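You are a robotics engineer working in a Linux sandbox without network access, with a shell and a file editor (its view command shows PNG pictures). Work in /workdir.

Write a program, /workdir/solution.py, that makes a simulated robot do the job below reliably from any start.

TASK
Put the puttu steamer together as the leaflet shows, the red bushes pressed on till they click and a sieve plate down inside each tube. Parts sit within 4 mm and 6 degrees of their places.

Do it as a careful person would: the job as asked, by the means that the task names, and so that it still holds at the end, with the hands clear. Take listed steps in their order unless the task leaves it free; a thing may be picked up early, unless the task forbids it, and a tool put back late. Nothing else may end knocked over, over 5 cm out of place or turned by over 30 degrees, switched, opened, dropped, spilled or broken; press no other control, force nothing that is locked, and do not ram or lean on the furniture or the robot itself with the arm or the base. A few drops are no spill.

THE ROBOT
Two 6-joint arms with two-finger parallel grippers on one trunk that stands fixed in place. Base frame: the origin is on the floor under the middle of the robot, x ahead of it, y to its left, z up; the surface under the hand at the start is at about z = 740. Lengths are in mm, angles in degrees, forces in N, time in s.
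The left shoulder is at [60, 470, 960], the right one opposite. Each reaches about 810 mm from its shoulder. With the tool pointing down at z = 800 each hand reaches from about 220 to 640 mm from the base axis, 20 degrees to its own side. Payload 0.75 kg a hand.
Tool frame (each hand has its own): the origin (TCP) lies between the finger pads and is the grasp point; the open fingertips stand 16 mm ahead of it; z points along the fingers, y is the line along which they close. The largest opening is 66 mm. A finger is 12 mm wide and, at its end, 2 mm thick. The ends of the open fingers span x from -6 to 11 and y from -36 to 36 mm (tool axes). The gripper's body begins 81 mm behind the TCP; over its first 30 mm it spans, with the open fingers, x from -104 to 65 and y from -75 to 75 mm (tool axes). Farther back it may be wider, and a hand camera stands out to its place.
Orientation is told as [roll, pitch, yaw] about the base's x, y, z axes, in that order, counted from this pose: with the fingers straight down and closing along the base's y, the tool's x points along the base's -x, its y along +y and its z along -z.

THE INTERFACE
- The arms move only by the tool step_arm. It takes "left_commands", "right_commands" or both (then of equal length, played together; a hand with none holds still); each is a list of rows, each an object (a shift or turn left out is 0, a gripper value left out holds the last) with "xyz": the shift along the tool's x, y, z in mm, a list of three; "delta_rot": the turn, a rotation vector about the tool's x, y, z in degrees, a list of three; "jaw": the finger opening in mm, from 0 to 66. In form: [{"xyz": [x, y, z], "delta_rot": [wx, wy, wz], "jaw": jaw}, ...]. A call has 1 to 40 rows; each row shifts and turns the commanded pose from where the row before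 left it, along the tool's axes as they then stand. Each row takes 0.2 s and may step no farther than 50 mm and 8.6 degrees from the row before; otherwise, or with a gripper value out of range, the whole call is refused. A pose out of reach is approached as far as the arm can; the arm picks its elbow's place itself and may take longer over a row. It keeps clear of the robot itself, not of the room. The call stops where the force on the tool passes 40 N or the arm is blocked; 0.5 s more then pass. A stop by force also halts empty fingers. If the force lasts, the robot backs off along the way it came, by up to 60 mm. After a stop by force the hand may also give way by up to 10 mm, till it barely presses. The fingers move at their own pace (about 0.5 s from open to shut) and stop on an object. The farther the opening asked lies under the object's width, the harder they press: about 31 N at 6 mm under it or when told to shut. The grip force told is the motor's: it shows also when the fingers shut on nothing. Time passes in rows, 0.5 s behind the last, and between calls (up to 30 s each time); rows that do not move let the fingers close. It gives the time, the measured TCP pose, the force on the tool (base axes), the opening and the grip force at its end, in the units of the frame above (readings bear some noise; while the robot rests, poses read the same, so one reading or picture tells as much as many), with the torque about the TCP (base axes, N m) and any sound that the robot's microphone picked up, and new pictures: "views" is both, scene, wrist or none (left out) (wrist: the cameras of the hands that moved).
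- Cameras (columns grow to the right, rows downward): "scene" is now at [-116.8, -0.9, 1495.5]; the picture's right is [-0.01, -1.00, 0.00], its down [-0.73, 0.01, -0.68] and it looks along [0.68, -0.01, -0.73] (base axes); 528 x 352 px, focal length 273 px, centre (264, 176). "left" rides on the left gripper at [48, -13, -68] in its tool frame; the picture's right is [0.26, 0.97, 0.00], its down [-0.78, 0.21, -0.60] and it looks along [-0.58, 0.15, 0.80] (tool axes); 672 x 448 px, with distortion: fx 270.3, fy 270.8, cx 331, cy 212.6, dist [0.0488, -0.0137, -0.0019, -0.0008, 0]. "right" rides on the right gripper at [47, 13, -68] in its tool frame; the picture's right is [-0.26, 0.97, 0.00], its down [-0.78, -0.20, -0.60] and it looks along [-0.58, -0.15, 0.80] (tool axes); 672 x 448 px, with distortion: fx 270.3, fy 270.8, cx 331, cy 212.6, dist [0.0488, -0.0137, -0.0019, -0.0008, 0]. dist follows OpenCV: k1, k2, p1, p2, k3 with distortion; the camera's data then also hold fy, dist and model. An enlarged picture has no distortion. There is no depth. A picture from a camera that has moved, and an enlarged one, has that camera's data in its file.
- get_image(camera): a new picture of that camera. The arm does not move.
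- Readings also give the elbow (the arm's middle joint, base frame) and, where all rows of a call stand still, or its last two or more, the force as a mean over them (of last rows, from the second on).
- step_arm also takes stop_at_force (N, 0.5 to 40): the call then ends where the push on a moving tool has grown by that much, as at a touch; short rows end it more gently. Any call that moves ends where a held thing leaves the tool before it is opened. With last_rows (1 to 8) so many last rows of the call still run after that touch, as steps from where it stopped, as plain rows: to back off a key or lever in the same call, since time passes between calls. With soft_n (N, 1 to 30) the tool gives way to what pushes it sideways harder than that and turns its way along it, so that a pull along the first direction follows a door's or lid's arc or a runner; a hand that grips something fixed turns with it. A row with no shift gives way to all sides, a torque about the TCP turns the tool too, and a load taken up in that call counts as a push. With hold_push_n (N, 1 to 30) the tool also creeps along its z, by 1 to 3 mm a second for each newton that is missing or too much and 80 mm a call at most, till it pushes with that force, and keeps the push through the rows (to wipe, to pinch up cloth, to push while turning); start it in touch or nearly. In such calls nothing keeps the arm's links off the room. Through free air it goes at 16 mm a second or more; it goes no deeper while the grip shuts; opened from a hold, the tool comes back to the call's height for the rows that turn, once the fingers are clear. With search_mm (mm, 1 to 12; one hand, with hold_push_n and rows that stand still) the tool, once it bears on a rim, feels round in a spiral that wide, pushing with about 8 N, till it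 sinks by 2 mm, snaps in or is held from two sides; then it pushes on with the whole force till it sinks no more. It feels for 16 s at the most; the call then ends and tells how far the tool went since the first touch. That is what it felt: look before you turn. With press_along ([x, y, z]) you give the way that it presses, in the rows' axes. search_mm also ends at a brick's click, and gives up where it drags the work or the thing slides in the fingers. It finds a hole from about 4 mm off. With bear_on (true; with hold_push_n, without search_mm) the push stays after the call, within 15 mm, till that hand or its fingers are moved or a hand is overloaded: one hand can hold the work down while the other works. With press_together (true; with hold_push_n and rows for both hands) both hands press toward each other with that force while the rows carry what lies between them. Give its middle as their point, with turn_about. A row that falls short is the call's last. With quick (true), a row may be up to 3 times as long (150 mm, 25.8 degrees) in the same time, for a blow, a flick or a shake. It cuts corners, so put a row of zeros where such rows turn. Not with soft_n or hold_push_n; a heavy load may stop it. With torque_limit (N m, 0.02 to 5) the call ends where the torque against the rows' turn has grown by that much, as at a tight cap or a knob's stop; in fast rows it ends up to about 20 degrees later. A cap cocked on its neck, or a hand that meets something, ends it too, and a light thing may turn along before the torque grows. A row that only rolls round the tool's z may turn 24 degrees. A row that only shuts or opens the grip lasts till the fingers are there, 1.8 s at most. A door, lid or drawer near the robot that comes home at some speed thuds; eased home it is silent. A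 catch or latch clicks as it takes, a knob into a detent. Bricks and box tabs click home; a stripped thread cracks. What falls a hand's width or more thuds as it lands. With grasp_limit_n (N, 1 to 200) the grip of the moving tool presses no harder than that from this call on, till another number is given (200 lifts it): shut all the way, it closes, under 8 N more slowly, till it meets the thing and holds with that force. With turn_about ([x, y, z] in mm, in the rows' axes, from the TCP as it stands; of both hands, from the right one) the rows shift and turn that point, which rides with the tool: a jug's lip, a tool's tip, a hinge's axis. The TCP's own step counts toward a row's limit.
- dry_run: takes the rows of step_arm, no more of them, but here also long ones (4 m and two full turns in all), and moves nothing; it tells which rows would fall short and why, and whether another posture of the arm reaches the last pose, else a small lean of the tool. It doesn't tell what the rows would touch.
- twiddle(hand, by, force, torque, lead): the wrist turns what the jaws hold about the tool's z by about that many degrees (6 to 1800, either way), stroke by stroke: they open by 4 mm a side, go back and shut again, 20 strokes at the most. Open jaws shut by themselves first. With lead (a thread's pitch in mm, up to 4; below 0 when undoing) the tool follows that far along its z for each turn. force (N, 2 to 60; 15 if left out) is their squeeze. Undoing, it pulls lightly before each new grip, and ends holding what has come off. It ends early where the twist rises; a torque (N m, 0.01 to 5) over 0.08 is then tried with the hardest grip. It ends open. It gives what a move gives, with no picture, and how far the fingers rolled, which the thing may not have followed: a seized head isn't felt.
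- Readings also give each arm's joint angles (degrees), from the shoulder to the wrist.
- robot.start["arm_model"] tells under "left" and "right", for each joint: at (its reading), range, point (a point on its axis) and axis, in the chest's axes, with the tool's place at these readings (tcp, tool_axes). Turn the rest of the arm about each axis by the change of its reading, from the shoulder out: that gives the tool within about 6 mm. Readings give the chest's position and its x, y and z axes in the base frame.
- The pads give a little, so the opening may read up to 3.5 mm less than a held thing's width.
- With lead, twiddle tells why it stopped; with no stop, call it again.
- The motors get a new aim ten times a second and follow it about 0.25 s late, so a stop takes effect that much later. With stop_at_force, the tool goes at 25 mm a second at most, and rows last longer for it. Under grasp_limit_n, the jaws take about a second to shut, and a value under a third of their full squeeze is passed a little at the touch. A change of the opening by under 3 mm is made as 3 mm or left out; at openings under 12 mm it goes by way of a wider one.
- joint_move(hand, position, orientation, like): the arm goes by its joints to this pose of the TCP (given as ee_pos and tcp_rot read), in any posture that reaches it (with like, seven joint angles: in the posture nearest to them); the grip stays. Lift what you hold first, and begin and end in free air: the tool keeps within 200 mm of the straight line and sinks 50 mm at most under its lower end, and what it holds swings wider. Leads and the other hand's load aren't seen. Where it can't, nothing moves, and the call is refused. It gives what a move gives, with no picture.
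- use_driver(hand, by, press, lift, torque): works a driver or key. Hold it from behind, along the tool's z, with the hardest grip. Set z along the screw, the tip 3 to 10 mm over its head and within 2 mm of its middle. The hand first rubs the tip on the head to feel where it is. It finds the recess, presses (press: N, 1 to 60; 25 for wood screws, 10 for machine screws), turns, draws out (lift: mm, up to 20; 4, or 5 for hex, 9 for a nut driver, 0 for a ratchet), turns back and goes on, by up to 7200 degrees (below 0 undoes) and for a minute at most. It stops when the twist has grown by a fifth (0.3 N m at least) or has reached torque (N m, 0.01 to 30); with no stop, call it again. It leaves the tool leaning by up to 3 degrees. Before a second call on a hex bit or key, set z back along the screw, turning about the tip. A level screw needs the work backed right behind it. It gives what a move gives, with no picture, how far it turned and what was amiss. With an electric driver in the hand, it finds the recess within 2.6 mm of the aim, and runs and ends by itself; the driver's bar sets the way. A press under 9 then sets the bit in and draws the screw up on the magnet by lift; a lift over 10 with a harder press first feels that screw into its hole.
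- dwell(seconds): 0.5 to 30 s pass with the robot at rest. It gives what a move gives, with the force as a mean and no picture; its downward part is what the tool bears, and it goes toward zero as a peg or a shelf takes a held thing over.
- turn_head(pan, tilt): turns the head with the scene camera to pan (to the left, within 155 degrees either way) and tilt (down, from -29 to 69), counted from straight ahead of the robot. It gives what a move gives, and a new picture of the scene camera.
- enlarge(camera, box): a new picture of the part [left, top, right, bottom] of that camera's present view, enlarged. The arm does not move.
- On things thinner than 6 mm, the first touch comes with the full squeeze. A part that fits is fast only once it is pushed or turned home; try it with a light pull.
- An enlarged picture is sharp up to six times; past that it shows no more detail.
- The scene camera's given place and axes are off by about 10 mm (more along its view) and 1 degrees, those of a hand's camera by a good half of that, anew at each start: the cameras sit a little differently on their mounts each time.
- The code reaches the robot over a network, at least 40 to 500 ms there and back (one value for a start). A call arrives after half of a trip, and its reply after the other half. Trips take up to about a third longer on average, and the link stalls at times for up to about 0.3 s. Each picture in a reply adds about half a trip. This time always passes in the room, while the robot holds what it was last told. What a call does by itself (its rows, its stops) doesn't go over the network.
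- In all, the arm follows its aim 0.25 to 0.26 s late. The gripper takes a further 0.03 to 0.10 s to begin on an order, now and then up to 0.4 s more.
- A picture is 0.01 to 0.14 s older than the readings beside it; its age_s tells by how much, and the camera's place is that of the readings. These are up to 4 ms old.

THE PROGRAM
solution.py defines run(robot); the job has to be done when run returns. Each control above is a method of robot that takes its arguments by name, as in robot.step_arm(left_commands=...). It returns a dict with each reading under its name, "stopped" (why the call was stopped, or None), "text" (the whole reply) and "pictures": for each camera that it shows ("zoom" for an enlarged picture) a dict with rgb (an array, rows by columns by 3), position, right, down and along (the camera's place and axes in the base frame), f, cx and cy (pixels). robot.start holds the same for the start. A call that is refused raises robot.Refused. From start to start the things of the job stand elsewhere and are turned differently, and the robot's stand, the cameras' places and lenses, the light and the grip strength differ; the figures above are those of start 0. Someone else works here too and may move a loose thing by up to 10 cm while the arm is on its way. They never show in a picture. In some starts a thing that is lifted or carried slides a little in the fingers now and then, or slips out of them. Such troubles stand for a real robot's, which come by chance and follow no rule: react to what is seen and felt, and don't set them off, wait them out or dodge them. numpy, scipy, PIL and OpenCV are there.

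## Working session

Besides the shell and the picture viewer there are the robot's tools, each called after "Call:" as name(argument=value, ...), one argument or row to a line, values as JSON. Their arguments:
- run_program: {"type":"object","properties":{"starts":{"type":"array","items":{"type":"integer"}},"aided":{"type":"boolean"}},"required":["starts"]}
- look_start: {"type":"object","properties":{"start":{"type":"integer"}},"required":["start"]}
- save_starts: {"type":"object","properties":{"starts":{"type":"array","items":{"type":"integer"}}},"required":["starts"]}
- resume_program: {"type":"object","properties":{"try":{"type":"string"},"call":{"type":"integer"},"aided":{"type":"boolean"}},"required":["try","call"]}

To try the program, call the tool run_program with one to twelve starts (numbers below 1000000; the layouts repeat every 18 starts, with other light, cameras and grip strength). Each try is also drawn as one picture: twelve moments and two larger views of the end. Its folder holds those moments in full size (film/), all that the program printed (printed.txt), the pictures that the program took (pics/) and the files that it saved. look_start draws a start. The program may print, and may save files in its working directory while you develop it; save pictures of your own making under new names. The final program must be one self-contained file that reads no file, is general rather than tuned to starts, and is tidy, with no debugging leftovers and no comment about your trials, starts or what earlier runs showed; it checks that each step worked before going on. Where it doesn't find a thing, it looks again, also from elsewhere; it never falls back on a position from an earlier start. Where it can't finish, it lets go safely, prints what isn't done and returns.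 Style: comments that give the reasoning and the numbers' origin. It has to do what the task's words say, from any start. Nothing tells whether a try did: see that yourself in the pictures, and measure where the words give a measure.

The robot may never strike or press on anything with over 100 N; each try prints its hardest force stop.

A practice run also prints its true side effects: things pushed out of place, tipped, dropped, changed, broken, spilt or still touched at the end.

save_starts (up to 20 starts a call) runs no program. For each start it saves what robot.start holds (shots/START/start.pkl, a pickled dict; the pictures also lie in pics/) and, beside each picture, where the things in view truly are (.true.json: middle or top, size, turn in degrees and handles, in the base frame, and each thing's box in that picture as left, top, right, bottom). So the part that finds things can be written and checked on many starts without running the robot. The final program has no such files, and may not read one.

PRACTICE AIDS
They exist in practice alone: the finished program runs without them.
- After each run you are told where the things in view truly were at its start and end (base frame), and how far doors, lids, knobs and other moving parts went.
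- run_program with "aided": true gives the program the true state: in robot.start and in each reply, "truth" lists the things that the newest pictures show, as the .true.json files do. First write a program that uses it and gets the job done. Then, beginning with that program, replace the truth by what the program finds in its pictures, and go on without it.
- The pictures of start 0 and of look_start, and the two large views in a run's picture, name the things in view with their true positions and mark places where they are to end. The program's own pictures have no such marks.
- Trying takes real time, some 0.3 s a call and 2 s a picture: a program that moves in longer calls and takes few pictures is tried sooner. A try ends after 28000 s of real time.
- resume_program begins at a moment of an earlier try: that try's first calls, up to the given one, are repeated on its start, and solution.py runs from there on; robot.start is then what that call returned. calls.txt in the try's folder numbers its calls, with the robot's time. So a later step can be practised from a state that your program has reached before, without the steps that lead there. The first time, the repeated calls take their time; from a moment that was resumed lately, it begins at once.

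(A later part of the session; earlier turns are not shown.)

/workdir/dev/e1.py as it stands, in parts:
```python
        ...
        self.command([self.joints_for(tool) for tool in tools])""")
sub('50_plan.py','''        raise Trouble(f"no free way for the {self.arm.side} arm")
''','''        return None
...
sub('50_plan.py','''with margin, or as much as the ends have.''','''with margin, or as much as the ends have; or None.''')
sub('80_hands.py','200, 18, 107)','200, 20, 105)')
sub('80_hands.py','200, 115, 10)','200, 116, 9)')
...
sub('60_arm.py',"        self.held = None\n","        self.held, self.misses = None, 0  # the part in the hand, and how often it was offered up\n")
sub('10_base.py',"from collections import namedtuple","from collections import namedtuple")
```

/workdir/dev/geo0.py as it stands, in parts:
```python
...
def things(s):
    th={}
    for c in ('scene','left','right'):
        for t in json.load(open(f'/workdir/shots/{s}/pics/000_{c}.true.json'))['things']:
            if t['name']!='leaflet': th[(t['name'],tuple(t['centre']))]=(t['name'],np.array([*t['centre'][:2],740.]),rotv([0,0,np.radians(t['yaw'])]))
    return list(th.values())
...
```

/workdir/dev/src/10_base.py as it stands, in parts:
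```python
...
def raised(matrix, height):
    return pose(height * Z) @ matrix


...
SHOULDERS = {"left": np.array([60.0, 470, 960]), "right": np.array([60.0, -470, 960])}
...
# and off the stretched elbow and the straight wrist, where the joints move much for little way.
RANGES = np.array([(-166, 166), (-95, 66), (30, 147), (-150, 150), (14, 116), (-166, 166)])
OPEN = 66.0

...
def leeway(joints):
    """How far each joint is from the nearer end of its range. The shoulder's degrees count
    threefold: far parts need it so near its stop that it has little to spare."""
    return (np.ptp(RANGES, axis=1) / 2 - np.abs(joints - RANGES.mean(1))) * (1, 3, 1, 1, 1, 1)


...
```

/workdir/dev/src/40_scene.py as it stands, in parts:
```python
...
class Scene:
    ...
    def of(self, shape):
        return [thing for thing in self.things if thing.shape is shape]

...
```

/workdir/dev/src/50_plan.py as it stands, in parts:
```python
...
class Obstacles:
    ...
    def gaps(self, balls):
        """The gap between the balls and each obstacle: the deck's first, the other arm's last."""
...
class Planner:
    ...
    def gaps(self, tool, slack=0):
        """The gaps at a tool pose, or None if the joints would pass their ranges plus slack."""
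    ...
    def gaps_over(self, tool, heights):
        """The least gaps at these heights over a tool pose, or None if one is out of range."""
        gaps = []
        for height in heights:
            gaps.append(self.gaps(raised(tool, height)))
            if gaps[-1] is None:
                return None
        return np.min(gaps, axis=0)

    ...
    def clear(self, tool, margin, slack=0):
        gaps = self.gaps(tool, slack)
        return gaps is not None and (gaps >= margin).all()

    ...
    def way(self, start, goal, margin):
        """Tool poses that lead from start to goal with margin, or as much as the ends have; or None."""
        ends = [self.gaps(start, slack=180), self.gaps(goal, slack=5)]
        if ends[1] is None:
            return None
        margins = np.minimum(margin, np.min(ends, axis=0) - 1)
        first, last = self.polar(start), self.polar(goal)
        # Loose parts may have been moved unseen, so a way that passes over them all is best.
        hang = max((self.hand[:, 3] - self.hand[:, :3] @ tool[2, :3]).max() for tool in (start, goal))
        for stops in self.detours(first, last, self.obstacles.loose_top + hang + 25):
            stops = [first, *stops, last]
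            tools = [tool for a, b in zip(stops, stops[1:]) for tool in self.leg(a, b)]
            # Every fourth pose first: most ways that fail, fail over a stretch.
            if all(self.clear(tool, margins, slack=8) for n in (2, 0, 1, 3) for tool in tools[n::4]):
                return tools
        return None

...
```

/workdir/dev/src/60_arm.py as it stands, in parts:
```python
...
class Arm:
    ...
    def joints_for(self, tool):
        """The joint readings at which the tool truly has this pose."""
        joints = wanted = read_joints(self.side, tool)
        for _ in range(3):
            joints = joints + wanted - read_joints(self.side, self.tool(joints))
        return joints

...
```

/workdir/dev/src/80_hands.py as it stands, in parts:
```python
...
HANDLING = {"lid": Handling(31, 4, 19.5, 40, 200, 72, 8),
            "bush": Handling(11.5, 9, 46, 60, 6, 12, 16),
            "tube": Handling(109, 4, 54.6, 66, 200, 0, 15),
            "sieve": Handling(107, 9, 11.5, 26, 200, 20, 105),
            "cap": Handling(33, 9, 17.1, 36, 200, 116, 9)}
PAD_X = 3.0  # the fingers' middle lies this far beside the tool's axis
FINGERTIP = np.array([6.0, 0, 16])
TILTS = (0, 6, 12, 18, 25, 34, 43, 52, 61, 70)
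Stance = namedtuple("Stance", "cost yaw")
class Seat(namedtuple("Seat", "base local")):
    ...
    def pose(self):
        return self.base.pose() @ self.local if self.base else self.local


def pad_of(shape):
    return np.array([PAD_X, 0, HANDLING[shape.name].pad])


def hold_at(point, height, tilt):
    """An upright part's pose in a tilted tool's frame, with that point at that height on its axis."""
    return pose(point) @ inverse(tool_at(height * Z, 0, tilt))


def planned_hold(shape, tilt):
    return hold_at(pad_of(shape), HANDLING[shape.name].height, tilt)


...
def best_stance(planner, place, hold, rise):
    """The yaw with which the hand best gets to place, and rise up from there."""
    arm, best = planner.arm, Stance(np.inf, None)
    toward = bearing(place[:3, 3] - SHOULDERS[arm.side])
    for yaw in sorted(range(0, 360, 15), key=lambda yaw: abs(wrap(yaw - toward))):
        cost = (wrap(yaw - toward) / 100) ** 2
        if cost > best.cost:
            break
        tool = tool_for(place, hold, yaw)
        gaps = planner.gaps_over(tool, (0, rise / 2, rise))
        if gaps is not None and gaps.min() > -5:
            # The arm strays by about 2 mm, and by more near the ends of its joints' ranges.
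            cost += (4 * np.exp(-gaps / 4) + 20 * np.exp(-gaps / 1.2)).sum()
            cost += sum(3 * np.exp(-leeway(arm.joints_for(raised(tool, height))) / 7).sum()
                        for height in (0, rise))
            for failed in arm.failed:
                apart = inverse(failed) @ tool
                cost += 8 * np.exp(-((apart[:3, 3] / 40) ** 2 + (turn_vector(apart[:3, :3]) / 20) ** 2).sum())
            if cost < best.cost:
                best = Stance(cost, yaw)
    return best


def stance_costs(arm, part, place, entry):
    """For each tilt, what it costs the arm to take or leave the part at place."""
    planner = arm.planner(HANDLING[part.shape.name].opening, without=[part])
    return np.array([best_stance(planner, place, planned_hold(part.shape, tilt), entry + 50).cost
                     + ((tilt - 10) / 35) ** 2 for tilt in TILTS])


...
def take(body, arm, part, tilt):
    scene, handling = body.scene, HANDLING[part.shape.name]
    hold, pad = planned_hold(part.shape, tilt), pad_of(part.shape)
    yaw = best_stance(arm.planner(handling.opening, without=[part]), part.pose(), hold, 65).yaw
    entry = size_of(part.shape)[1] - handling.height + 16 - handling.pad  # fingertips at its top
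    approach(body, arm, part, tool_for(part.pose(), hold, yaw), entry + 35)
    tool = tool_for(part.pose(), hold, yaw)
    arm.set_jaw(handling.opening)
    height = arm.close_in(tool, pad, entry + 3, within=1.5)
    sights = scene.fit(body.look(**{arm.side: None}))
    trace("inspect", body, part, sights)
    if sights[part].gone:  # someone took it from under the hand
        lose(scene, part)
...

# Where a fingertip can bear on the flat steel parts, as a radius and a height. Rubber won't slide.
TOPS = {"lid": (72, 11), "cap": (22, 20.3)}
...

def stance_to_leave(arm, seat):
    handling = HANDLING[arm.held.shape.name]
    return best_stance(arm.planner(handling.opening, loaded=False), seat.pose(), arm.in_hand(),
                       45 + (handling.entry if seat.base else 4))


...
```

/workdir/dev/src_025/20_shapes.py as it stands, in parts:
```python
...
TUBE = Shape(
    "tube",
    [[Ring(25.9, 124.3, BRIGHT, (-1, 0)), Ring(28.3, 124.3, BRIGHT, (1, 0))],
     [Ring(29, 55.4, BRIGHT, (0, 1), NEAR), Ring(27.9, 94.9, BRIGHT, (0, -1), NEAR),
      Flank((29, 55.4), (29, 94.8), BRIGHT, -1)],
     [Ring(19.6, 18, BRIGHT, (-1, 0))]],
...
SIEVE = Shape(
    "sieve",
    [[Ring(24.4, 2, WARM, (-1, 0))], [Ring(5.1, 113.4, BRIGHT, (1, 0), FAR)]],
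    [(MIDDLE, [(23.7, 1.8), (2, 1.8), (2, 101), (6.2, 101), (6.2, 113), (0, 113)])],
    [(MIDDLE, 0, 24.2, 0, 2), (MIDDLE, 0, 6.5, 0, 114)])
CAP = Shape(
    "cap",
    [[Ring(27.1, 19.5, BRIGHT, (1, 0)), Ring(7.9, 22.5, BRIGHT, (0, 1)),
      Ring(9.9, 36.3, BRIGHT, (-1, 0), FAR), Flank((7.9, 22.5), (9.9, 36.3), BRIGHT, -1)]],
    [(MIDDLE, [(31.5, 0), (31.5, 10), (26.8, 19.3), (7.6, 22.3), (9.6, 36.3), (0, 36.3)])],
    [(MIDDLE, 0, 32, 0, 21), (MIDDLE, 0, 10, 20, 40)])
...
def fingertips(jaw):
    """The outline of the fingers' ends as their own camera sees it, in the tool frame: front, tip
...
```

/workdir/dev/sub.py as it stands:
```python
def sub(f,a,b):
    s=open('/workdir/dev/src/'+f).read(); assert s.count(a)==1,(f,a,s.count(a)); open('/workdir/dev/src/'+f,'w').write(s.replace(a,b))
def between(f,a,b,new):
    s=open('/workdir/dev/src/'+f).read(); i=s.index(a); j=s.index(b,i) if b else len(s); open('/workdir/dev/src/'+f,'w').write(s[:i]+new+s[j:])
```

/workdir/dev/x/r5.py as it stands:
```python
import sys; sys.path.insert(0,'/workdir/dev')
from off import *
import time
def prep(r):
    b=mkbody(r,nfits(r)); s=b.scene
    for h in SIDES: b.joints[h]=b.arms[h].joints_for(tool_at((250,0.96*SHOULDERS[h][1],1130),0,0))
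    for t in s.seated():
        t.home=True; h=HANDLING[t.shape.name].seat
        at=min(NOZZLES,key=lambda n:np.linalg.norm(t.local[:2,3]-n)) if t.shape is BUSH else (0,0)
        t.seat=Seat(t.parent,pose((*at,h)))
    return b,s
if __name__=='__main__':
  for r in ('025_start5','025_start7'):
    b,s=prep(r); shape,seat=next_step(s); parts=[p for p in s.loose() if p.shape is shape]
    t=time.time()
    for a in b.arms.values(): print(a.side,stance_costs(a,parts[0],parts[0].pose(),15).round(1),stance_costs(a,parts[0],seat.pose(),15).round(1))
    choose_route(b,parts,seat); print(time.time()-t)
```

```bash
cd /workdir/dev && cp -r src src_028 && cat > /tmp/e.py <<'E'
import sys; sys.path.insert(0,'/workdir/dev')
from sub import *
between('80_hands.py','# Where a fingertip can bear on the flat','def stance_to_leave','')
sub('80_hands.py','TILTS = (0, 6, 12, 18, 25, 34, 43, 52, 61, 70)','TILTS = (0, 6, 12, 18, 25, 34, 43, 50, 55, 61, 70)')
sub('80_hands.py','''def pad_of(shape):
    return np.array([PAD_X, 0, HANDLING[shape.name].pad])
''','''def pad_of(shape, tilt):
    """The point of the tool that takes a part. A steep tilt serves reach, and so do the fingertips."""
    return np.array([PAD_X, 0, HANDLING[shape.name].pad + 3.5 * (tilt > 45)])
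''')
sub('80_hands.py','return hold_at(pad_of(shape), HANDLING','return hold_at(pad_of(shape, tilt), HANDLING')
sub('80_hands.py','planned_hold(part.shape, tilt), pad_of(part.shape)','planned_hold(part.shape, tilt), pad_of(part.shape, tilt)')
sub('80_hands.py','handling.height + 16 - handling.pad  #','handling.height + 16 - pad[2]  #')
sub('80_hands.py','''            cost += sum(3 * np.exp(-leeway(arm.joints_for(raised(tool, height))) / 7).sum()
                        for height in (0, rise))
''','''            leeways = np.array([leeway(arm.joints_for(raised(tool, height))) for height in (0, rise)])
            cost += (3 * np.exp(-leeways / 7) + 2 * np.maximum(-leeways, 0)).sum()
''')
sub('50_plan.py','gaps.append(self.gaps(raised(tool, height)))','gaps.append(self.gaps(raised(tool, height), STRETCH))')
sub('50_plan.py','self.gaps(goal, slack=5)]','self.gaps(goal, STRETCH)]')
sub('50_plan.py','self.clear(tool, margins, slack=8)','self.clear(tool, margins, STRETCH)')
sub('10_base.py','''RANGES = np.array([(-166, 166), (-95, 66), (30, 147), (-150, 150), (14, 116), (-166, 166)])
''','''RANGES = np.array([(-164, 164), (-95, 66), (30, 147), (-150, 150), (14, 116), (-164, 164)])
STRETCH = 10  # how far they may be passed where nothing else reaches
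''')
E
python3 /tmp/e.py && ./build.sh dev && cd x && cat > env4.py <<'E'
from r5 import *
for r in ('027_start10','027_start28'):
    b,s=prep(r); arm=b.arms['right']
    part=max(s.of(CAP),key=lambda t:np.linalg.norm(t.pose()[:2,3]-SHOULDERS['right'][:2]))
    for t in s.of(TUBE)+s.of(SIEVE): s.things.remove(t)
    s.wanted=()
    print(stance_costs(arm,part,part.pose(),15).round(1))
E
python3 env4.py
```

```text
[ inf  inf  inf  inf  inf  inf  inf  inf 31.6 37.3  inf]
[ inf  inf  inf  inf  inf  inf  inf 17.7 18.4 15.4 26.2]
```

Call:
run_program(
  starts=[5,7,10,12,13,14,15,16,17,23,25,28],
  aided=true,
)

```text
start 5: the simulator could not run this start; take another

start 7: the program ran to its end; ended at 2084 s after 1327 calls; force stops 0; side effects: none; picture: runs/030_start7/film.png
truly, at the start (base frame, mm): steamer pot middle [370.0, 33.0, 780.0], turned -84.0 degrees; nozzle lid middle [347.0, 251.0, 762.0], turned 90.0 degrees; puttu tube middle [457.0, -132.0, 803.0], turned -94.0 degrees; sieve plate middle [358.0, -358.0, 797.0], turned -68.0 degrees; vented cap middle [226.0, -142.0, 760.0], turned 26.0 degrees; puttu tube middle [455.0, -210.0, 803.0], turned -90.0 degrees; sieve plate middle [651.0, -167.0, 797.0], turned -161.0 degrees; vented cap middle [269.0, -252.0, 760.0], turned -173.0 degrees; puttu tube middle [493.0, -312.0, 803.0], turned -27.0 degrees; sieve plate middle [379.0, -151.0, 797.0], turned -172.0 degrees; vented cap middle [549.0, -149.0, 760.0], turned -106.0 degrees; rubber bush middle [248.0, 425.0, 747.0], turned -9.0 degrees; rubber bush middle [392.0, 431.0, 747.0], turned 100.0 degrees; leaflet middle [689.0, 160.0, 873.0], turned -98.0 degrees
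truly, at the end (base frame, mm): steamer pot middle [370.0, 33.0, 780.0], turned -84.0 degrees; nozzle lid middle [371.0, 34.0, 834.0], turned 75.0 degrees; puttu tube middle [457.0, -132.0, 803.0], turned -94.0 degrees; sieve plate middle [358.0, -358.0, 797.0], turned -68.0 degrees; vented cap middle [226.0, -142.0, 760.0], turned 26.0 degrees; puttu tube middle [455.0, -210.0, 803.0], turned -90.0 degrees; sieve plate middle [651.0, -167.0, 797.0], turned -161.0 degrees; vented cap middle [269.0, -252.0, 760.0], turned -173.0 degrees; puttu tube middle [493.0, -312.0, 803.0], turned -27.0 degrees; sieve plate middle [379.0, -151.0, 797.0], turned -172.0 degrees; vented cap middle [549.0, -149.0, 760.0], turned -106.0 degrees; rubber bush middle [248.0, 425.0, 747.0], turned -9.0 degrees; rubber bush middle [392.0, 431.0, 747.0], turned 100.0 degrees
the left arm stopped: stopped in row 1 (left hand): the held thing left the tool; the commanded pose is now the measured one
a pot is not found
a pot is not found
a pot is not found
a pot is not found
a pot is not found
a pot is not found
a pot is not found
a pot is not found
a pot is not found
a pot is not found
a pot is not found
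not in place: lid (1 of 1), bush (3 of 3), tube (3 of 3), cap (3 of 3), sieve (3 of 3)
cpu 266 calls 1327

start 10: the simulator could not run this start; take another

start 12: the simulator could not run this start; take another

start 13: the simulator could not run this start; take another

start 14: the program ran to its end; ended at 2452 s after 1449 calls; force stops 0; side effects: none; picture: runs/030_start14/film.png
truly, at the start (base frame, mm): steamer pot middle [422.0, 132.0, 780.0], turned -97.0 degrees; nozzle lid middle [454.0, 456.0, 762.0], turned -52.0 degrees; puttu tube middle [613.0, -40.0, 803.0], turned -48.0 degrees; sieve plate middle [576.0, 135.0, 797.0], turned -72.0 degrees; vented cap middle [252.0, 21.0, 760.0], turned -100.0 degrees; puttu tube middle [499.0, -74.0, 803.0], turned -35.0 degrees; sieve plate middle [304.0, -158.0, 797.0], turned -173.0 degrees; vented cap middle [427.0, -374.0, 760.0], turned 5.0 degrees; puttu tube middle [599.0, -265.0, 803.0], turned -148.0 degrees; sieve plate middle [412.0, -160.0, 797.0], turned -77.0 degrees; vented cap middle [268.0, -283.0, 760.0], turned 18.0 degrees; rubber bush middle [387.0, -69.0, 747.0], turned 159.0 degrees; rubber bush middle [289.0, 331.0, 747.0], turned -95.0 degrees; rubber bush middle [268.0, 434.0, 747.0], turned 113.0 degrees; leaflet middle [732.0, 275.0, 873.0], turned -92.0 degrees
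truly, at the end (base frame, mm): steamer pot middle [422.0, 132.0, 780.0], turned -97.0 degrees; nozzle lid middle [423.0, 132.0, 834.0], turned -132.0 degrees; puttu tube middle [378.0, 118.0, 886.0], turned -33.0 degrees; vented cap middle [458.0, 101.0, 960.0], turned -11.0 degrees; puttu tube middle [459.0, 100.0, 886.0], turned 25.0 degrees; vented cap middle [432.0, 177.0, 960.0], turned 64.0 degrees; puttu tube middle [433.0, 178.0, 886.0], turned -89.0 degrees; sieve plate middle [378.0, 118.0, 901.0], turned -48.0 degrees; vented cap middle [378.0, 118.0, 960.0], turned -58.0 degrees
the lid is not where it was
the steamer is put together
cpu 177 calls 1449

start 15: the simulator could not run this start; take another

start 16: the program ran to its end; ended at 1308 s after 805 calls; force stops 4, the hardest at 46 N; side effects: none; picture: runs/030_start16/film.png
truly, at the start (base frame, mm): steamer pot middle [499.0, 77.0, 780.0], turned -88.0 degrees; nozzle lid middle [542.0, 322.0, 762.0], turned -108.0 degrees; puttu tube middle [536.0, -118.0, 803.0], turned -77.0 degrees; sieve plate middle [538.0, -314.0, 797.0], turned 76.0 degrees; vented cap middle [317.0, -21.0, 760.0], turned 174.0 degrees; puttu tube middle [431.0, -226.0, 803.0], turned 87.0 degrees; sieve plate middle [349.0, -293.0, 797.0], turned 99.0 degrees; vented cap middle [412.0, -102.0, 760.0], turned -71.0 degrees; puttu tube middle [548.0, -232.0, 803.0], turned -67.0 degrees; sieve plate middle [693.0, -274.0, 797.0], turned 66.0 degrees; vented cap middle [296.0, -400.0, 760.0], turned 179.0 degrees; rubber bush middle [338.0, 87.0, 747.0], turned -93.0 degrees; rubber bush middle [413.0, 498.0, 747.0], turned 47.0 degrees; rubber bush middle [367.0, 353.0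, 747.0], turned -41.0 degrees
truly, at the end (base frame, mm): steamer pot middle [499.0, 77.0, 780.0], turned -88.0 degrees; nozzle lid middle [498.0, 77.0, 834.0], turned -93.0 degrees; puttu tube middle [536.0, -118.0, 803.0], turned -77.0 degrees; sieve plate middle [538.0, -314.0, 797.0], turned 76.0 degrees; vented cap middle [317.0, -21.0, 760.0], turned 174.0 degrees; puttu tube middle [431.0, -226.0, 803.0], turned 87.0 degrees; sieve plate middle [349.0, -293.0, 797.0], turned 99.0 degrees; vented cap middle [412.0, -102.0, 760.0], turned -71.0 degrees; puttu tube middle [548.0, -232.0, 803.0], turned -67.0 degrees; sieve plate middle [693.0, -274.0, 797.0], turned 66.0 degrees; vented cap middle [296.0, -400.0, 760.0], turned 179.0 degrees; rubber bush middle [545.0, 74.0, 832.0], turned 3.0 degrees; rubber bush middle [413.0, 498.0, 747.0], turned 47.0 degrees; rubber bush middle [367.0, 353.0, 747.0], turned -41.0 degrees
the fingers met something over the lid
the left arm stopped: stopped in row 2 (left hand): the force on the tool passed its limit at 40 N (the readings are from after the stop); the commanded pose is now the measured one
the fingers met something over the bush
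the fingers met something over the bush
the fingers met something over the bush
the fingers met something over the bush
the fingers met something over the bush
the fingers met something over the bush
the fingers met something over the bush
the fingers met something over the bush
the fingers met something over the bush
the fingers met something over the bush
the fingers met something over the bush
the fingers met something over the bush
not in place: bush (2 of 3), tube (3 of 3), cap (3 of 3), sieve (3 of 3)
cpu 129 calls 805

start 17: the program ran to its end; ended at 1281 s after 868 calls; force stops 4, the hardest at 45 N; side effects: none; picture: runs/030_start17/film.png
truly, at the start (base frame, mm): steamer pot middle [361.0, 139.0, 780.0], turned 168.0 degrees; nozzle lid middle [476.0, 422.0, 762.0], turned -76.0 degrees; puttu tube middle [567.0, 147.0, 803.0], turned 108.0 degrees; sieve plate middle [562.0, 66.0, 797.0], turned -174.0 degrees; vented cap middle [261.0, -19.0, 760.0], turned -83.0 degrees; puttu tube middle [578.0, -168.0, 803.0], turned -53.0 degrees; sieve plate middle [393.0, -144.0, 797.0], turned -148.0 degrees; vented cap middle [368.0, -38.0, 760.0], turned -64.0 degrees; puttu tube middle [460.0, -323.0, 803.0], turned 177.0 degrees; sieve plate middle [524.0, -15.0, 797.0], turned -147.0 degrees; vented cap middle [281.0, -154.0, 760.0], turned -59.0 degrees; rubber bush middle [285.0, 320.0, 747.0], turned -74.0 degrees; rubber bush middle [283.0, 421.0, 747.0], turned -35.0 degrees; rubber bush middle [397.0, 595.0, 747.0], turned -23.0 degrees; leaflet middle [785.0, 262.0, 873.0], turned -100.0 degrees
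truly, at the end (base frame, mm): steamer pot middle [361.0, 139.0, 780.0], turned 168.0 degrees; nozzle lid middle [361.0, 138.0, 834.0], turned 112.0 degrees; puttu tube middle [567.0, 147.0, 803.0], turned 108.0 degrees; sieve plate middle [562.0, 66.0, 797.0], turned -174.0 degrees; vented cap middle [261.0, -19.0, 760.0], turned -83.0 degrees; puttu tube middle [578.0, -168.0, 803.0], turned -53.0 degrees; sieve plate middle [393.0, -144.0, 797.0], turned -148.0 degrees; vented cap middle [368.0, -38.0, 760.0], turned -64.0 degrees; puttu tube middle [460.0, -323.0, 803.0], turned 177.0 degrees; sieve plate middle [524.0, -15.0, 797.0], turned -147.0 degrees; vented cap middle [281.0, -154.0, 760.0], turned -59.0 degrees; rubber bush middle [285.0, 320.0, 747.0], turned -74.0 degrees; rubber bush middle [283.0, 421.0, 747.0], turned -35.0 degrees; rubber bush middle [397.0, 595.0, 747.0], turned -23.0 degrees
the fingers met something over the lid
the fingers met something over the lid
the fingers met something over the lid
the fingers met something over the lid
the fingers met something over the lid
the fingers met something over the lid
the fingers met something over the lid
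the fingers missed the lid
the fingers met something over the bush
the fingers met something over the bush
the fingers met something over the bush
the fingers met something over the bush
the fingers met something over the bush
the left arm stopped: stopped in row 1 (left hand): the force on the tool passed its limit at 40 N (the readings are from after the stop); the commanded pose is now the measured one
the fingers met something over the bush
the fingers met something over the bush
the left arm stopped: stopped in row 1 (left hand): the force on the tool passed its limit at 41 N (the readings are from after the stop); the commanded pose is now the measured one
the fingers met something over the bush
the left arm stopped: stopped in row 1 (left hand): the force on the tool passed its limit at 45 N (the readings are from after the stop); the commanded pose is now the measured one
the left arm stopped: stopped in row 1 (left hand): the force on the tool passed its limit at 42 N (the readings are from after the stop); the commanded pose is now the measured one
not in place: bush (3 of 3), tube (3 of 3), cap (3 of 3), sieve (3 of 3)
cpu 145 calls 868

start 23: the program ran to its end; ended at 1995 s after 1446 calls; force stops 0; side effects: none; picture: runs/030_start23/film.png
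truly, at the start (base frame, mm): steamer pot middle [496.0, 65.0, 780.0], turned -89.0 degrees; nozzle lid middle [560.0, 285.0, 762.0], turned -70.0 degrees; puttu tube middle [631.0, -206.0, 803.0], turned -38.0 degrees; sieve plate middle [477.0, -121.0, 797.0], turned -28.0 degrees; vented cap middle [357.0, -87.0, 760.0], turned 44.0 degrees; puttu tube middle [701.0, -76.0, 803.0], turned 141.0 degrees; sieve plate middle [568.0, -89.0, 797.0], turned 146.0 degrees; vented cap middle [446.0, -250.0, 760.0], turned -98.0 degrees; puttu tube middle [732.0, -334.0, 803.0], turned 103.0 degrees; sieve plate middle [536.0, -331.0, 797.0], turned -167.0 degrees; vented cap middle [493.0, -454.0, 760.0], turned -17.0 degrees; rubber bush middle [377.0, 244.0, 747.0], turned 22.0 degrees; rubber bush middle [366.0, 381.0, 747.0], turned -50.0 degrees; rubber bush middle [473.0, 446.0, 747.0], turned -141.0 degrees
truly, at the end (base frame, mm): steamer pot middle [496.0, 65.0, 780.0], turned -89.0 degrees; nozzle lid middle [496.0, 65.0, 834.0], turned -114.0 degrees; puttu tube middle [539.0, 46.0, 886.0], turned 37.0 degrees; vented cap middle [539.0, 47.0, 960.0], turned 31.0 degrees; puttu tube middle [458.0, 39.0, 886.0], turned 125.0 degrees; vented cap middle [492.0, 113.0, 960.0], turned -139.0 degrees; puttu tube middle [492.0, 112.0, 886.0], turned 132.0 degrees; vented cap middle [458.0, 39.0, 960.0], turned -17.0 degrees
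the lid is not where it was
the tube is not where it was
the tube is not where it was
the steamer is put together
cpu 149 calls 1446

start 25: the program ran to its end; ended at 885 s after 463 calls; force stops 0; side effects: none; picture: runs/030_start25/film.png
truly, at the start (base frame, mm): steamer pot middle [370.0, 33.0, 780.0], turned -84.0 degrees; nozzle lid middle [347.0, 251.0, 762.0], turned 90.0 degrees; puttu tube middle [457.0, -132.0, 803.0], turned -94.0 degrees; sieve plate middle [358.0, -358.0, 797.0], turned -68.0 degrees; vented cap middle [226.0, -142.0, 760.0], turned 26.0 degrees; puttu tube middle [455.0, -210.0, 803.0], turned -90.0 degrees; sieve plate middle [651.0, -167.0, 797.0], turned -161.0 degrees; vented cap middle [269.0, -252.0, 760.0], turned -173.0 degrees; puttu tube middle [493.0, -312.0, 803.0], turned -27.0 degrees; sieve plate middle [379.0, -151.0, 797.0], turned -172.0 degrees; vented cap middle [549.0, -149.0, 760.0], turned -106.0 degrees; rubber bush middle [201.0, -1.0, 747.0], turned -31.0 degrees; rubber bush middle [248.0, 425.0, 747.0], turned -9.0 degrees; rubber bush middle [392.0, 431.0, 747.0], turned 100.0 degrees
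truly, at the end (base frame, mm): steamer pot middle [370.0, 33.0, 780.0], turned -84.0 degrees; nozzle lid middle [371.0, 31.0, 834.0], turned 60.0 degrees; puttu tube middle [457.0, -132.0, 803.0], turned -94.0 degrees; sieve plate middle [358.0, -358.0, 797.0], turned -68.0 degrees; vented cap middle [226.0, -142.0, 760.0], turned 26.0 degrees; puttu tube middle [455.0, -210.0, 803.0], turned -90.0 degrees; sieve plate middle [651.0, -167.0, 797.0], turned -161.0 degrees; vented cap middle [269.0, -252.0, 760.0], turned -173.0 degrees; puttu tube middle [493.0, -312.0, 803.0], turned -27.0 degrees; sieve plate middle [379.0, -151.0, 797.0], turned -172.0 degrees; vented cap middle [549.0, -149.0, 760.0], turned -106.0 degrees; rubber bush middle [371.0, -16.0, 832.0], turned 36.0 degrees; rubber bush middle [411.0, 55.0, 832.0], turned 116.0 degrees
neither arm can bring a bush to its place
neither arm can bring a bush to its place
neither arm can bring a bush to its place
neither arm can bring a bush to its place
neither arm can bring a bush to its place
neither arm can bring a bush to its place
neither arm can bring a bush to its place
neither arm can bring a bush to its place
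neither arm can bring a bush to its place
neither arm can bring a bush to its place
neither arm can bring a bush to its place
neither arm can bring a bush to its place
not in place: bush (1 of 3), tube (3 of 3), cap (3 of 3), sieve (3 of 3)
cpu 129 calls 463

start 28: the program ran to its end; ended at 1731 s after 1226 calls; force stops 0; side effects: none; picture: runs/030_start28/film.png
truly, at the start (base frame, mm): steamer pot middle [406.0, 12.0, 780.0], turned -92.0 degrees; nozzle lid middle [494.0, 268.0, 762.0], turned -123.0 degrees; puttu tube middle [495.0, -195.0, 803.0], turned -76.0 degrees; sieve plate middle [559.0, -43.0, 797.0], turned -125.0 degrees; vented cap middle [450.0, -460.0, 760.0], turned -36.0 degrees; puttu tube middle [300.0, -367.0, 803.0], turned -15.0 degrees; sieve plate middle [282.0, -248.0, 797.0], turned -42.0 degrees; vented cap middle [685.0, -74.0, 760.0], turned 55.0 degrees; puttu tube middle [493.0, -283.0, 803.0], turned 72.0 degrees; sieve plate middle [381.0, -311.0, 797.0], turned 92.0 degrees; vented cap middle [410.0, -156.0, 760.0], turned -90.0 degrees; rubber bush middle [257.0, 115.0, 747.0], turned 159.0 degrees; rubber bush middle [311.0, 220.0, 747.0], turned 174.0 degrees; rubber bush middle [306.0, 373.0, 747.0], turned -98.0 degrees; leaflet middle [749.0, 214.0, 873.0], turned -95.0 degrees
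truly, at the end (base frame, mm): steamer pot middle [406.0, 12.0, 780.0], turned -92.0 degrees; nozzle lid middle [404.0, 13.0, 834.0], turned -153.0 degrees; puttu tube middle [426.0, -28.0, 886.0], turned -60.0 degrees; sieve plate middle [427.0, -28.0, 901.0], turned -142.0 degrees; vented cap middle [425.0, -29.0, 960.0], turned 69.0 degrees; puttu tube middle [357.0, 15.0, 886.0], turned -105.0 degrees; vented cap middle [357.0, 15.0, 960.0], turned 24.0 degrees; puttu tube middle [430.0, 53.0, 886.0], turned 57.0 degrees; sieve plate middle [430.0, 53.0, 901.0], turned 137.0 degrees; vented cap middle [431.0, 54.0, 960.0], turned -120.0 degrees
the steamer is put together
cpu 139 calls 1226
```

```bash
cd /workdir/runs; ls 030_start5 030_start10 2>&1 | head -20; cut -c1-230 030_start16/debug.txt | head -70
```

```text
030_start10:
debug.txt
fit001.pkl
fit002.pkl
fit003.pkl
fit004.pkl
fit005.pkl
fit006.pkl
fit007.pkl
fit008.pkl
fit009.pkl
fit010.pkl
fit011.pkl
fit012.pkl
fit013.pkl
fit014.pkl
fit015.pkl
pics
printed.txt
replies.txt
[16] detect scene bush 1.0 [362. 344.]
[16] detect scene cap 1.0 [312. -24.]
[16] detect scene bush 1.0 [332.  82.]
[16] detect scene lid 0.99 [534. 314.]
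[16] detect scene bush 0.99 [408. 486.]
[16] detect scene tube 0.98 [ 528. -120.]
[16] detect scene sieve 0.98 [ 344. -294.]
[16] detect scene cap 0.97 [ 290. -398.]
[16] detect scene cap 0.96 [ 406. -104.]
[16] detect scene pot 0.95 [492.  72.]
[16] detect scene tube 0.95 [ 424. -226.]
[16] detect scene tube 0.94 [ 540. -234.]
[16] detect scene sieve 0.82 [ 532. -316.]
[185] detect right sieve 0.84 [ 686. -279.]
[186] route lid [540. 318.] 0.5 left 12 [494.  73. 812.]
[192] fit43 lid err[ 1.9  0.  -0.3] true tilt 0 foot [740.0, 784.0] lean 0.1 z 739.5 | leaflet:0.31/32 *lid:0.94/382
[205] fit44 lid err[ 1.9  0.  -0.4] true tilt 0 foot [740.0, 784.0] lean 0.1 z 739.5 | leaflet:0.00/11 *lid:0.78/258
[216] TROUBLE the fingers met something over the lid
[224] route lid [539. 318.] 0.6 left 18 [494.  73. 812.]
[230] fit45 lid err[ 2.  -0.5 -0.4] true tilt 0 foot [740.0, 784.0] lean 0.1 z 739.4 | *lid:0.93/364
[243] fit46 lid err[ 2.1 -0.5 -0.4] true tilt 0 foot [740.0, 784.0] lean 0.1 z 739.4 | leaflet:0.31/49 *lid:0.65/205
[253] width 17.4 off [ 1.57 -2.34  2.99]
[262] fit47 lid err[ 3.3 -0.8 -0.8] true tilt 1 foot [785.0, 832.0] lean 0.7 z 786.0 | *lid:0.55/303
[267] fit48 lid err[ 0.6 -0.1 -0.9] true tilt 1 foot [868.0, 915.0] lean 0.6 z 868.9 | *lid:0.63/296
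[285] rests at -0.6
[295] fit49 lid err[ 0.5  0.6 -0.4] true tilt 0 foot [812.0, 856.0] lean 0.1 z 811.4 | *lid:0.90/365
[295] sits lid [ 0.4  -0.41 -0.42] 0.1
[296] route bush [334.  85.] 7.6 left 50 [542.  69. 823.]
[302] fit50 bush err[0.4 1.5 0.7] true tilt 0 foot [740.0, 755.0] lean 0.2 z 740.0 | *bush:0.86/193 tube:0.39/36
[315] fit51 bush err[0.5 1.4 0.6] true tilt 0 foot [740.0, 755.0] lean 0.2 z 739.9 | cap:0.48/64 *bush:0.57/160
[320] width 44.0 off [ 0.86 -1.1  -0.46]
[329] fit52 bush err[2.1 1.3 0.1] true tilt 1 foot [785.0, 801.0] lean 0.5 z 785.4 | *bush:0.64/159 cap:0.00/11
[334] fit53 bush err[ 0.4  1.7 -0.4] true tilt 0 foot [896.0, 912.0] lean 1.0 z 895.9 | *bush:0.48/86
[356] rests at 0.9
[366] jumped lid Sight(due=np.float64(166.0), found=np.float64(84.0)) Sight(due=np.float64(163.0), found=np.float64(157.0))
[366] fit54 bush err[ 2.5  0.3 -1.8] true tilt 0 foot [825.0, 840.0] lean 0.2 z 823.5 | *bush:0.77/103
[366] sits bush [ 1.38 -0.34  0.07] 0.0
[371] fit55 bush err[ 2.3  0.2 -1.9] true tilt 0 foot [825.0, 840.0] lean 0.1 z 823.4 | *bush:0.53/256
[385] pressed 12 [7.1, -8.0, 24.0]
[386] pressed 16 [10.3, -10.3, 29.0]
[387] pressed 20 [8.1, -8.1, 31.9]
[388] >> stops so far: 1, the hardest at 40 N
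[388] >> stopped in row 2 (left hand): the force on the tool passed its limit at 40 N (the readings are from after the stop); the commanded pose is now the measured one
[388] TROUBLE the left arm stopped: stopped in row 2 (left hand): the force on the tool passed its limit at 40 N (the readings are from after the stop); the commanded pose is now the measured one
[389] >> stops so far: 1, the hardest at 40 N
[390] >> stops so far: 1, the hardest at 40 N
[391] >> stops so far: 1, the hardest at 40 N
[392] >> stops so far: 1, the hardest at 40 N
[393] >> stops so far: 1, the hardest at 40 N
[394] >> stops so far: 1, the hardest at 40 N
[395] >> stops so far: 1, the hardest at 40 N
[396] >> stops so far: 1, the hardest at 40 N
[397] >> stops so far: 1, the hardest at 40 N
[398] >> stops so far: 1, the hardest at 40 N
[401] >> stops so far: 1, the hardest at 40 N
[401] jumped lid Sight(due=np.float64(288.0), found=np.float64(168.0)) Sight(due=np.float64(288.0), found=np.float64(266.0))
[401] fit56 bush err[ 2.  -0.5 -1.8] true tilt 0 foot [825.0, 840.0] lean 0.1 z 823.5 | *bush:0.51/192 tube:0.43/53 sieve:0.00/12
[402] >> stops so far: 1, the hardest at 40 N
[403] >> stops so far: 1, the hardest at 40 N
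[404] >> stops so far: 1, the hardest at 40 N
[405] >> stops so far: 1, the hardest at 40 N
[406] >> stops so far: 1, the hardest at 40 N
[407] >> stops so far: 1, the hardest at 40 N
[408] >> stops so far: 1, the hardest at 40 N
[409] >> stops so far: 1, the hardest at 40 N
[410] >> stops so far: 1, the hardest at 40 N
[411] >> stops so far: 1, the hardest at 40 N
[412] >> stops so far: 1, the hardest at 40 N
[413] >> stops so far: 1, the hardest at 40 N
[414] >> stops so far: 1, the hardest at 40 N
```

```bash
cd /workdir/runs && cut -c1-230 030_start17/debug.txt | head -60; echo; cut -c1-230 030_start7/debug.txt | head -70
```

```text
[16] detect scene cap 1.0 [378. -42.]
[16] detect scene sieve 1.0 [ 402. -150.]
[16] detect scene sieve 1.0 [536. -20.]
[16] detect scene cap 1.0 [ 288. -160.]
[16] detect scene bush 1.0 [296. 316.]
[16] detect scene bush 0.99 [294. 420.]
[16] detect scene lid 0.99 [488. 420.]
[16] detect scene cap 0.99 [270. -24.]
[16] detect scene bush 0.99 [410. 594.]
[16] detect scene tube 0.98 [ 468. -330.]
[16] detect scene tube 0.98 [ 588. -176.]
[16] detect scene pot 0.96 [370. 136.]
[16] detect scene tube 0.86 [580. 142.]
[16] detect scene sieve 0.82 [572.  60.]
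[101] route lid [476. 422.] 0.3 left 0 [362. 139. 812.]
[107] fit23 lid err[-0.8 -0.4 -0.2] true tilt 0 foot [740.0, 784.0] lean 0.0 z 739.7 | *lid:0.94/410
[120] fit24 lid err[-0.8 -0.4 -0.2] true tilt 0 foot [740.0, 784.0] lean 0.0 z 739.8 | *lid:0.81/264
[131] TROUBLE the fingers met something over the lid
[139] route lid [476. 422.] 0.5 left 6 [362. 139. 812.]
[145] fit25 lid err[-0.6 -0.3 -0.3] true tilt 0 foot [740.0, 784.0] lean 0.1 z 739.7 | *lid:0.89/372
[158] fit26 lid err[-0.6 -0.3 -0.2] true tilt 0 foot [740.0, 784.0] lean 0.0 z 739.8 | *lid:0.80/169
[169] TROUBLE the fingers met something over the lid
[177] route lid [477. 421.] 0.5 left 6 [362. 139. 812.]
[183] fit27 lid err[-0.7 -0.6 -0.3] true tilt 0 foot [740.0, 784.0] lean 0.0 z 739.7 | *lid:0.93/381
[196] fit28 lid err[-0.8 -0.6 -0.3] true tilt 0 foot [740.0, 784.0] lean 0.0 z 739.7 | *lid:0.87/186
[208] TROUBLE the fingers met something over the lid
[216] route lid [476. 415.] 0.9 left 6 [363. 139. 812.]
[222] fit29 lid err[-0.3 -0.7 -0.4] true tilt 0 foot [740.0, 784.0] lean 0.1 z 739.6 | *lid:0.91/389
[235] fit30 lid err[-0.3 -0.7 -0.3] true tilt 0 foot [740.0, 784.0] lean 0.1 z 739.6 | leaflet:0.27/15 *lid:0.84/231
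[246] TROUBLE the fingers met something over the lid
[254] route lid [476. 416.] 1.2 left 6 [363. 139. 812.]
[260] fit31 lid err[-0.8 -0.9 -0.3] true tilt 0 foot [740.0, 784.0] lean 0.1 z 739.7 | *lid:0.92/399
[273] fit32 lid err[-0.9 -1.  -0.2] true tilt 0 foot [740.0, 784.0] lean 0.1 z 739.8 | bush:0.47/49 *lid:0.82/226
[284] TROUBLE the fingers met something over the lid
[292] route lid [478. 416.] 1.9 left 6 [363. 139. 812.]
[298] fit33 lid err[-0.7  0.1 -0.3] true tilt 0 foot [740.0, 784.0] lean 0.1 z 739.7 | *lid:0.91/411
[311] fit34 lid err[-0.7  0.1 -0.2] true tilt 0 foot [740.0, 784.0] lean 0.1 z 739.7 | bush:0.00/13 *lid:0.81/268 pot:0.11/19
[322] TROUBLE the fingers met something over the lid
[330] route lid [488. 418.] 2.5 left 0 [363. 139. 812.]
[336] fit35 lid err[-0.8 -0.8 -0.3] true tilt 0 foot [740.0, 784.0] lean 0.1 z 739.6 | *lid:0.92/388
[349] fit36 lid err[-0.7 -0.7 -0.3] true tilt 0 foot [740.0, 784.0] lean 0.1 z 739.7 | *lid:0.82/261
[361] TROUBLE the fingers met something over the lid
[369] route lid [485. 421.] 2.7 left 34 [363. 139. 812.]
[375] fit37 lid err[-1.1  0.1 -0.4] true tilt 0 foot [740.0, 784.0] lean 0.1 z 739.6 | *lid:0.95/371
[388] fit38 lid err[-1.1  0.2 -0.3] true tilt 0 foot [740.0, 784.0] lean 0.1 z 739.6 | *lid:0.77/234
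[398] width 15.9 off [ 0.71 -2.34  1.18]
[398] TROUBLE the fingers missed the lid
[406] route lid [486. 421.] 2.7 left 34 [363. 139. 812.]
[412] fit39 lid err[-0.9 -0.2 -0.3] true tilt 0 foot [740.0, 784.0] lean 0.1 z 739.6 | *lid:0.96/340
[425] fit40 lid err[-0.9 -0.2 -0.3] true tilt 0 foot [740.0, 784.0] lean 0.1 z 739.6 | leaflet:0.20/23 *lid:0.70/243 bush:0.44/18
[435] width 16.2 off [1.5  1.86 0.92]
[444] fit41 lid err[-1.1 -1.3 -0.2] true tilt 1 foot [785.0, 833.0] lean 0.7 z 786.8 | *lid:0.58/216
[449] fit42 lid err[0.6 0.3 0.1] true tilt 1 foot [862.0, 911.0] lean 1.2 z 864.1 | *lid:0.59/328
[464] rests at 0.0
[474] fit43 lid err[ 0.1  0.1 -0. ] true tilt 0 foot [812.0, 856.0] lean 0.1 z 811.9 | *lid:0.90/400 tube:0.26/40
[474] sits lid [ 0.1  -0.92 -0.04] 0.1
[475] route bush [397. 594.] 4.4 left 0 [400. 110. 824.]
[481] fit44 bush err[-1.4 -1.1  0.3] true tilt 0 foot [740.0, 755.0] lean 0.2 z 739.8 | *bush:0.91/335
[494] fit45 bush err[-1.4 -1.1  0.3] true tilt 0 foot [740.0, 755.0] lean 0.2 z 739.8 | *bush:0.86/256
[500] TROUBLE the fingers met something over the bush

[16] detect scene sieve 1.0 [ 666. -178.]
[16] detect scene cap 1.0 [ 276. -268.]
[16] detect scene sieve 1.0 [ 388. -164.]
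[16] detect scene bush 1.0 [244. 412.]
[16] detect scene sieve 0.99 [ 370. -376.]
[16] detect scene lid 0.99 [346. 240.]
[16] detect scene bush 0.99 [388. 420.]
[16] detect scene tube 0.97 [ 466. -142.]
[16] detect scene tube 0.95 [ 466. -222.]
[16] detect scene tube 0.94 [ 506. -326.]
[16] detect scene pot 0.93 [374.  22.]
[16] detect scene cap 0.85 [ 232. -156.]
[116] detect left bush 1.0 [198.  -3.]
[181] detect right cap 1.0 [ 546. -151.]
[182] route lid [342. 249.] 0.6 left 0 [366.  31. 812.]
[188] fit42 lid err[-1.   0.1 -0.1] true tilt 0 foot [740.0, 784.0] lean 0.1 z 739.7 | *lid:0.95/355
[201] fit43 lid err[-1.   0.1 -0. ] true tilt 0 foot [740.0, 784.0] lean 0.1 z 739.7 | *lid:0.88/224
[211] width 19.4 off [ 0.24 -0.07 -0.3 ]
[220] fit44 lid err[-2.  -0.   0.7] true tilt 0 foot [784.0, 830.0] lean 0.4 z 785.4 | *lid:0.72/266
[225] fit45 lid err[ 0.2  0.4 -0. ] true tilt 1 foot [863.0, 909.0] lean 0.6 z 863.7 | cap:0.46/56 sieve:0.00/10 *lid:0.74/263
[228] >> stopped in row 1 (left hand): the held thing left the tool; the commanded pose is now the measured one
[228] TROUBLE the left arm stopped: stopped in row 1 (left hand): the held thing left the tool; the commanded pose is now the measured one
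[245] unseen pot [366.  31.] Sight(due=np.float64(160.0), found=np.float64(41.67884826660156))
[334] TROUBLE a pot is not found
[433] TROUBLE a pot is not found
[532] TROUBLE a pot is not found
[631] TROUBLE a pot is not found
[730] TROUBLE a pot is not found
[829] TROUBLE a pot is not found
[928] TROUBLE a pot is not found
[1027] TROUBLE a pot is not found
[1126] TROUBLE a pot is not found
[1225] TROUBLE a pot is not found
[1324] TROUBLE a pot is not found
[1327] missing [] errs sieve[-3.9  0.7 -0.6] cap[-3.6 -2.2  0. ] sieve[-3.8 -1.4  0.1] bush[-8.5 -2.6  0.7] sieve[-3.3 -1.9  0.3] bush[-7.9 -1.7  0.2] tube[-4.4 -0.5 -0.4] tube[-3.8 -0.9 -0.4] tube[-3.6 -0.5 -0.2] cap[-4.5 -2.1  0
[1327] left tool [-0.06 -0.29  1.46] cam [ 52.51 -14.27 -74.92]
[1327] right tool [-0.05  0.06  1.  ] cam [ 49.84  14.24 -63.67]
```

```bash
cd /workdir/runs && for r in 030_start{7,14,16,17,23,25,28} 025_start* 024_start* 028_start*; do echo $r $(grep " tool \[" $r/debug.txt | cut -d']' -f2- ); done
```

```text
030_start7 left tool [-0.06 -0.29 1.46] cam [ 52.51 -14.27 -74.92] right tool [-0.05 0.06 1. ] cam [ 49.84 14.24 -63.67]
030_start14 left tool [0.04 0.89 1.05] cam [ 49.19 -12.54 -63.88] right tool [0.08 0.16 0.94] cam [ 45.4 19.5 -71.05]
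030_start16 left tool [ 4.16 3.25 -11.68] cam [ 44.25 -12.95 -59.58] right tool [-0.27 -0.12 0.83] cam [ 51.76 11.61 -79.35]
030_start17 left tool [ 4.9 2.55 -12.7 ] cam [ 51.15 -18.59 -60.76] right tool [-0.23 -0.07 0.77] cam [ 53.44 17.36 -76.69]
030_start23 left tool [-0.36 0.74 1.5 ] cam [ 47.23 -9.7 -68.41] right tool [-0.11 0.01 1.24] cam [ 44.25 12.34 -64.56]
030_start25 left tool [-0.05 -0.03 0.42] cam [ 50.22 -12.28 -73.59] right tool [ 1.38 2.15 -7.33] cam [ 49.14 19.09 -64.16]
030_start28 left tool [-0.29 0.78 0.99] cam [ 50.81 -15.86 -72.76] right tool [-0.46 0.12 1.12] cam [ 40.31 15.6 -65.63]
025_start10 left tool [-0.35 0. 0.5 ] cam [ 45.5 -10.92 -56.07] right tool [ 2.32 2.99 -7.13] cam [ 48.75 7.73 -68.69]
025_start11 left tool [-0.18 0.1 0.48] cam [ 50.14 -11.24 -78.7 ] right tool [ 0.34 -0.15 0.96] cam [ 49.15 13.04 -79.71]
025_start2 left tool [-0.11 0.36 0.5 ] cam [ 56.03 -15.15 -72.11] right tool [-0.72 -0.24 0.66] cam [ 55.06 12.35 -80.41]
025_start5 left tool [ 0.05 0.5 -0.33] cam [ 52.58 -14.49 -71.36] right tool [-0.01 -0.85 2.03] cam [ 45.34 6.36 -69.73]
025_start6 left tool [1.09 0.53 7.17] cam [ 32.09 -14.06 -63.22] right tool [-0.04 -0.02 1.27] cam [ 46.92 9.83 -72.04]
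025_start7 left tool [-0.05 -0.64 1.1 ] cam [ 52.57 -14.26 -74.9 ] right tool [-0.36 0.17 0.86] cam [ 49.79 14.27 -63.68]
025_start8 left tool [-0.07 0.49 0.84] cam [ 52.39 -12.43 -75.72] right tool [-0.85 0.14 0.18] cam [ 48.38 10.29 -68.88]
025_start9 left tool [0.14 0.9 0.43] cam [ 49.88 -13.06 -68.6 ] right tool [ 0.2 -0.11 -0.56] cam [ 58.45 15.69 -71. ]
024_start0 left tool [-0.03 0.55 1.57] cam [ 37.03 -12.12 -65.25] right tool [-0.03 0.39 1.82] cam [ 47.81 14.92 -63.14]
024_start1 left tool [0.01 0.29 1.05] cam [ 47.12 -14.57 -71.19] right tool [ 0.49 -0.4 1.59] cam [ 54.24 14.43 -73.75]
024_start3 left tool [0.13 0.42 0.4 ] cam [ 57.38 -12.97 -74.27] right tool [-0.33 0.37 0.13] cam [ 53.36 8.77 -67.26]
024_start4 left tool [0.39 0.07 0.79] cam [ 42.58 -14.42 -74.48] right tool [0.28 0.41 1.34] cam [ 52.87 11.29 -70.88]
028_start25 left tool [0.01 0.08 0.24] cam [ 50.21 -12.26 -73.6 ] right tool [ 1.29 1.99 -7.41] cam [ 49.18 18.96 -64.39]
028_start43 left tool [-0.2 0.25 0.17] cam [ 52.01 -12.74 -71.79] right tool [-0.13 0.04 0.96] cam [ 47.94 15.11 -81.81]
028_start61 left tool [ 6.41 -0.56 -18.41] cam [ 45.23 -14.34 -60.6 ] right tool [-0.49 -0.09 0.2 ] cam [ 51.01 14.17 -72.34]
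028_start7 left tool [-0.23 -0.15 1.18] cam [ 52.54 -14.26 -74.92] right tool [-0.07 -0.25 0.7 ] cam [ 49.81 14.18 -63.68]
028_start79 left tool [-0.12 0.14 0.82] cam [ 47.78 -12.96 -70.06] right tool [ 0.04 -0.04 0.35] cam [ 49.46 8.87 -70.64]
```

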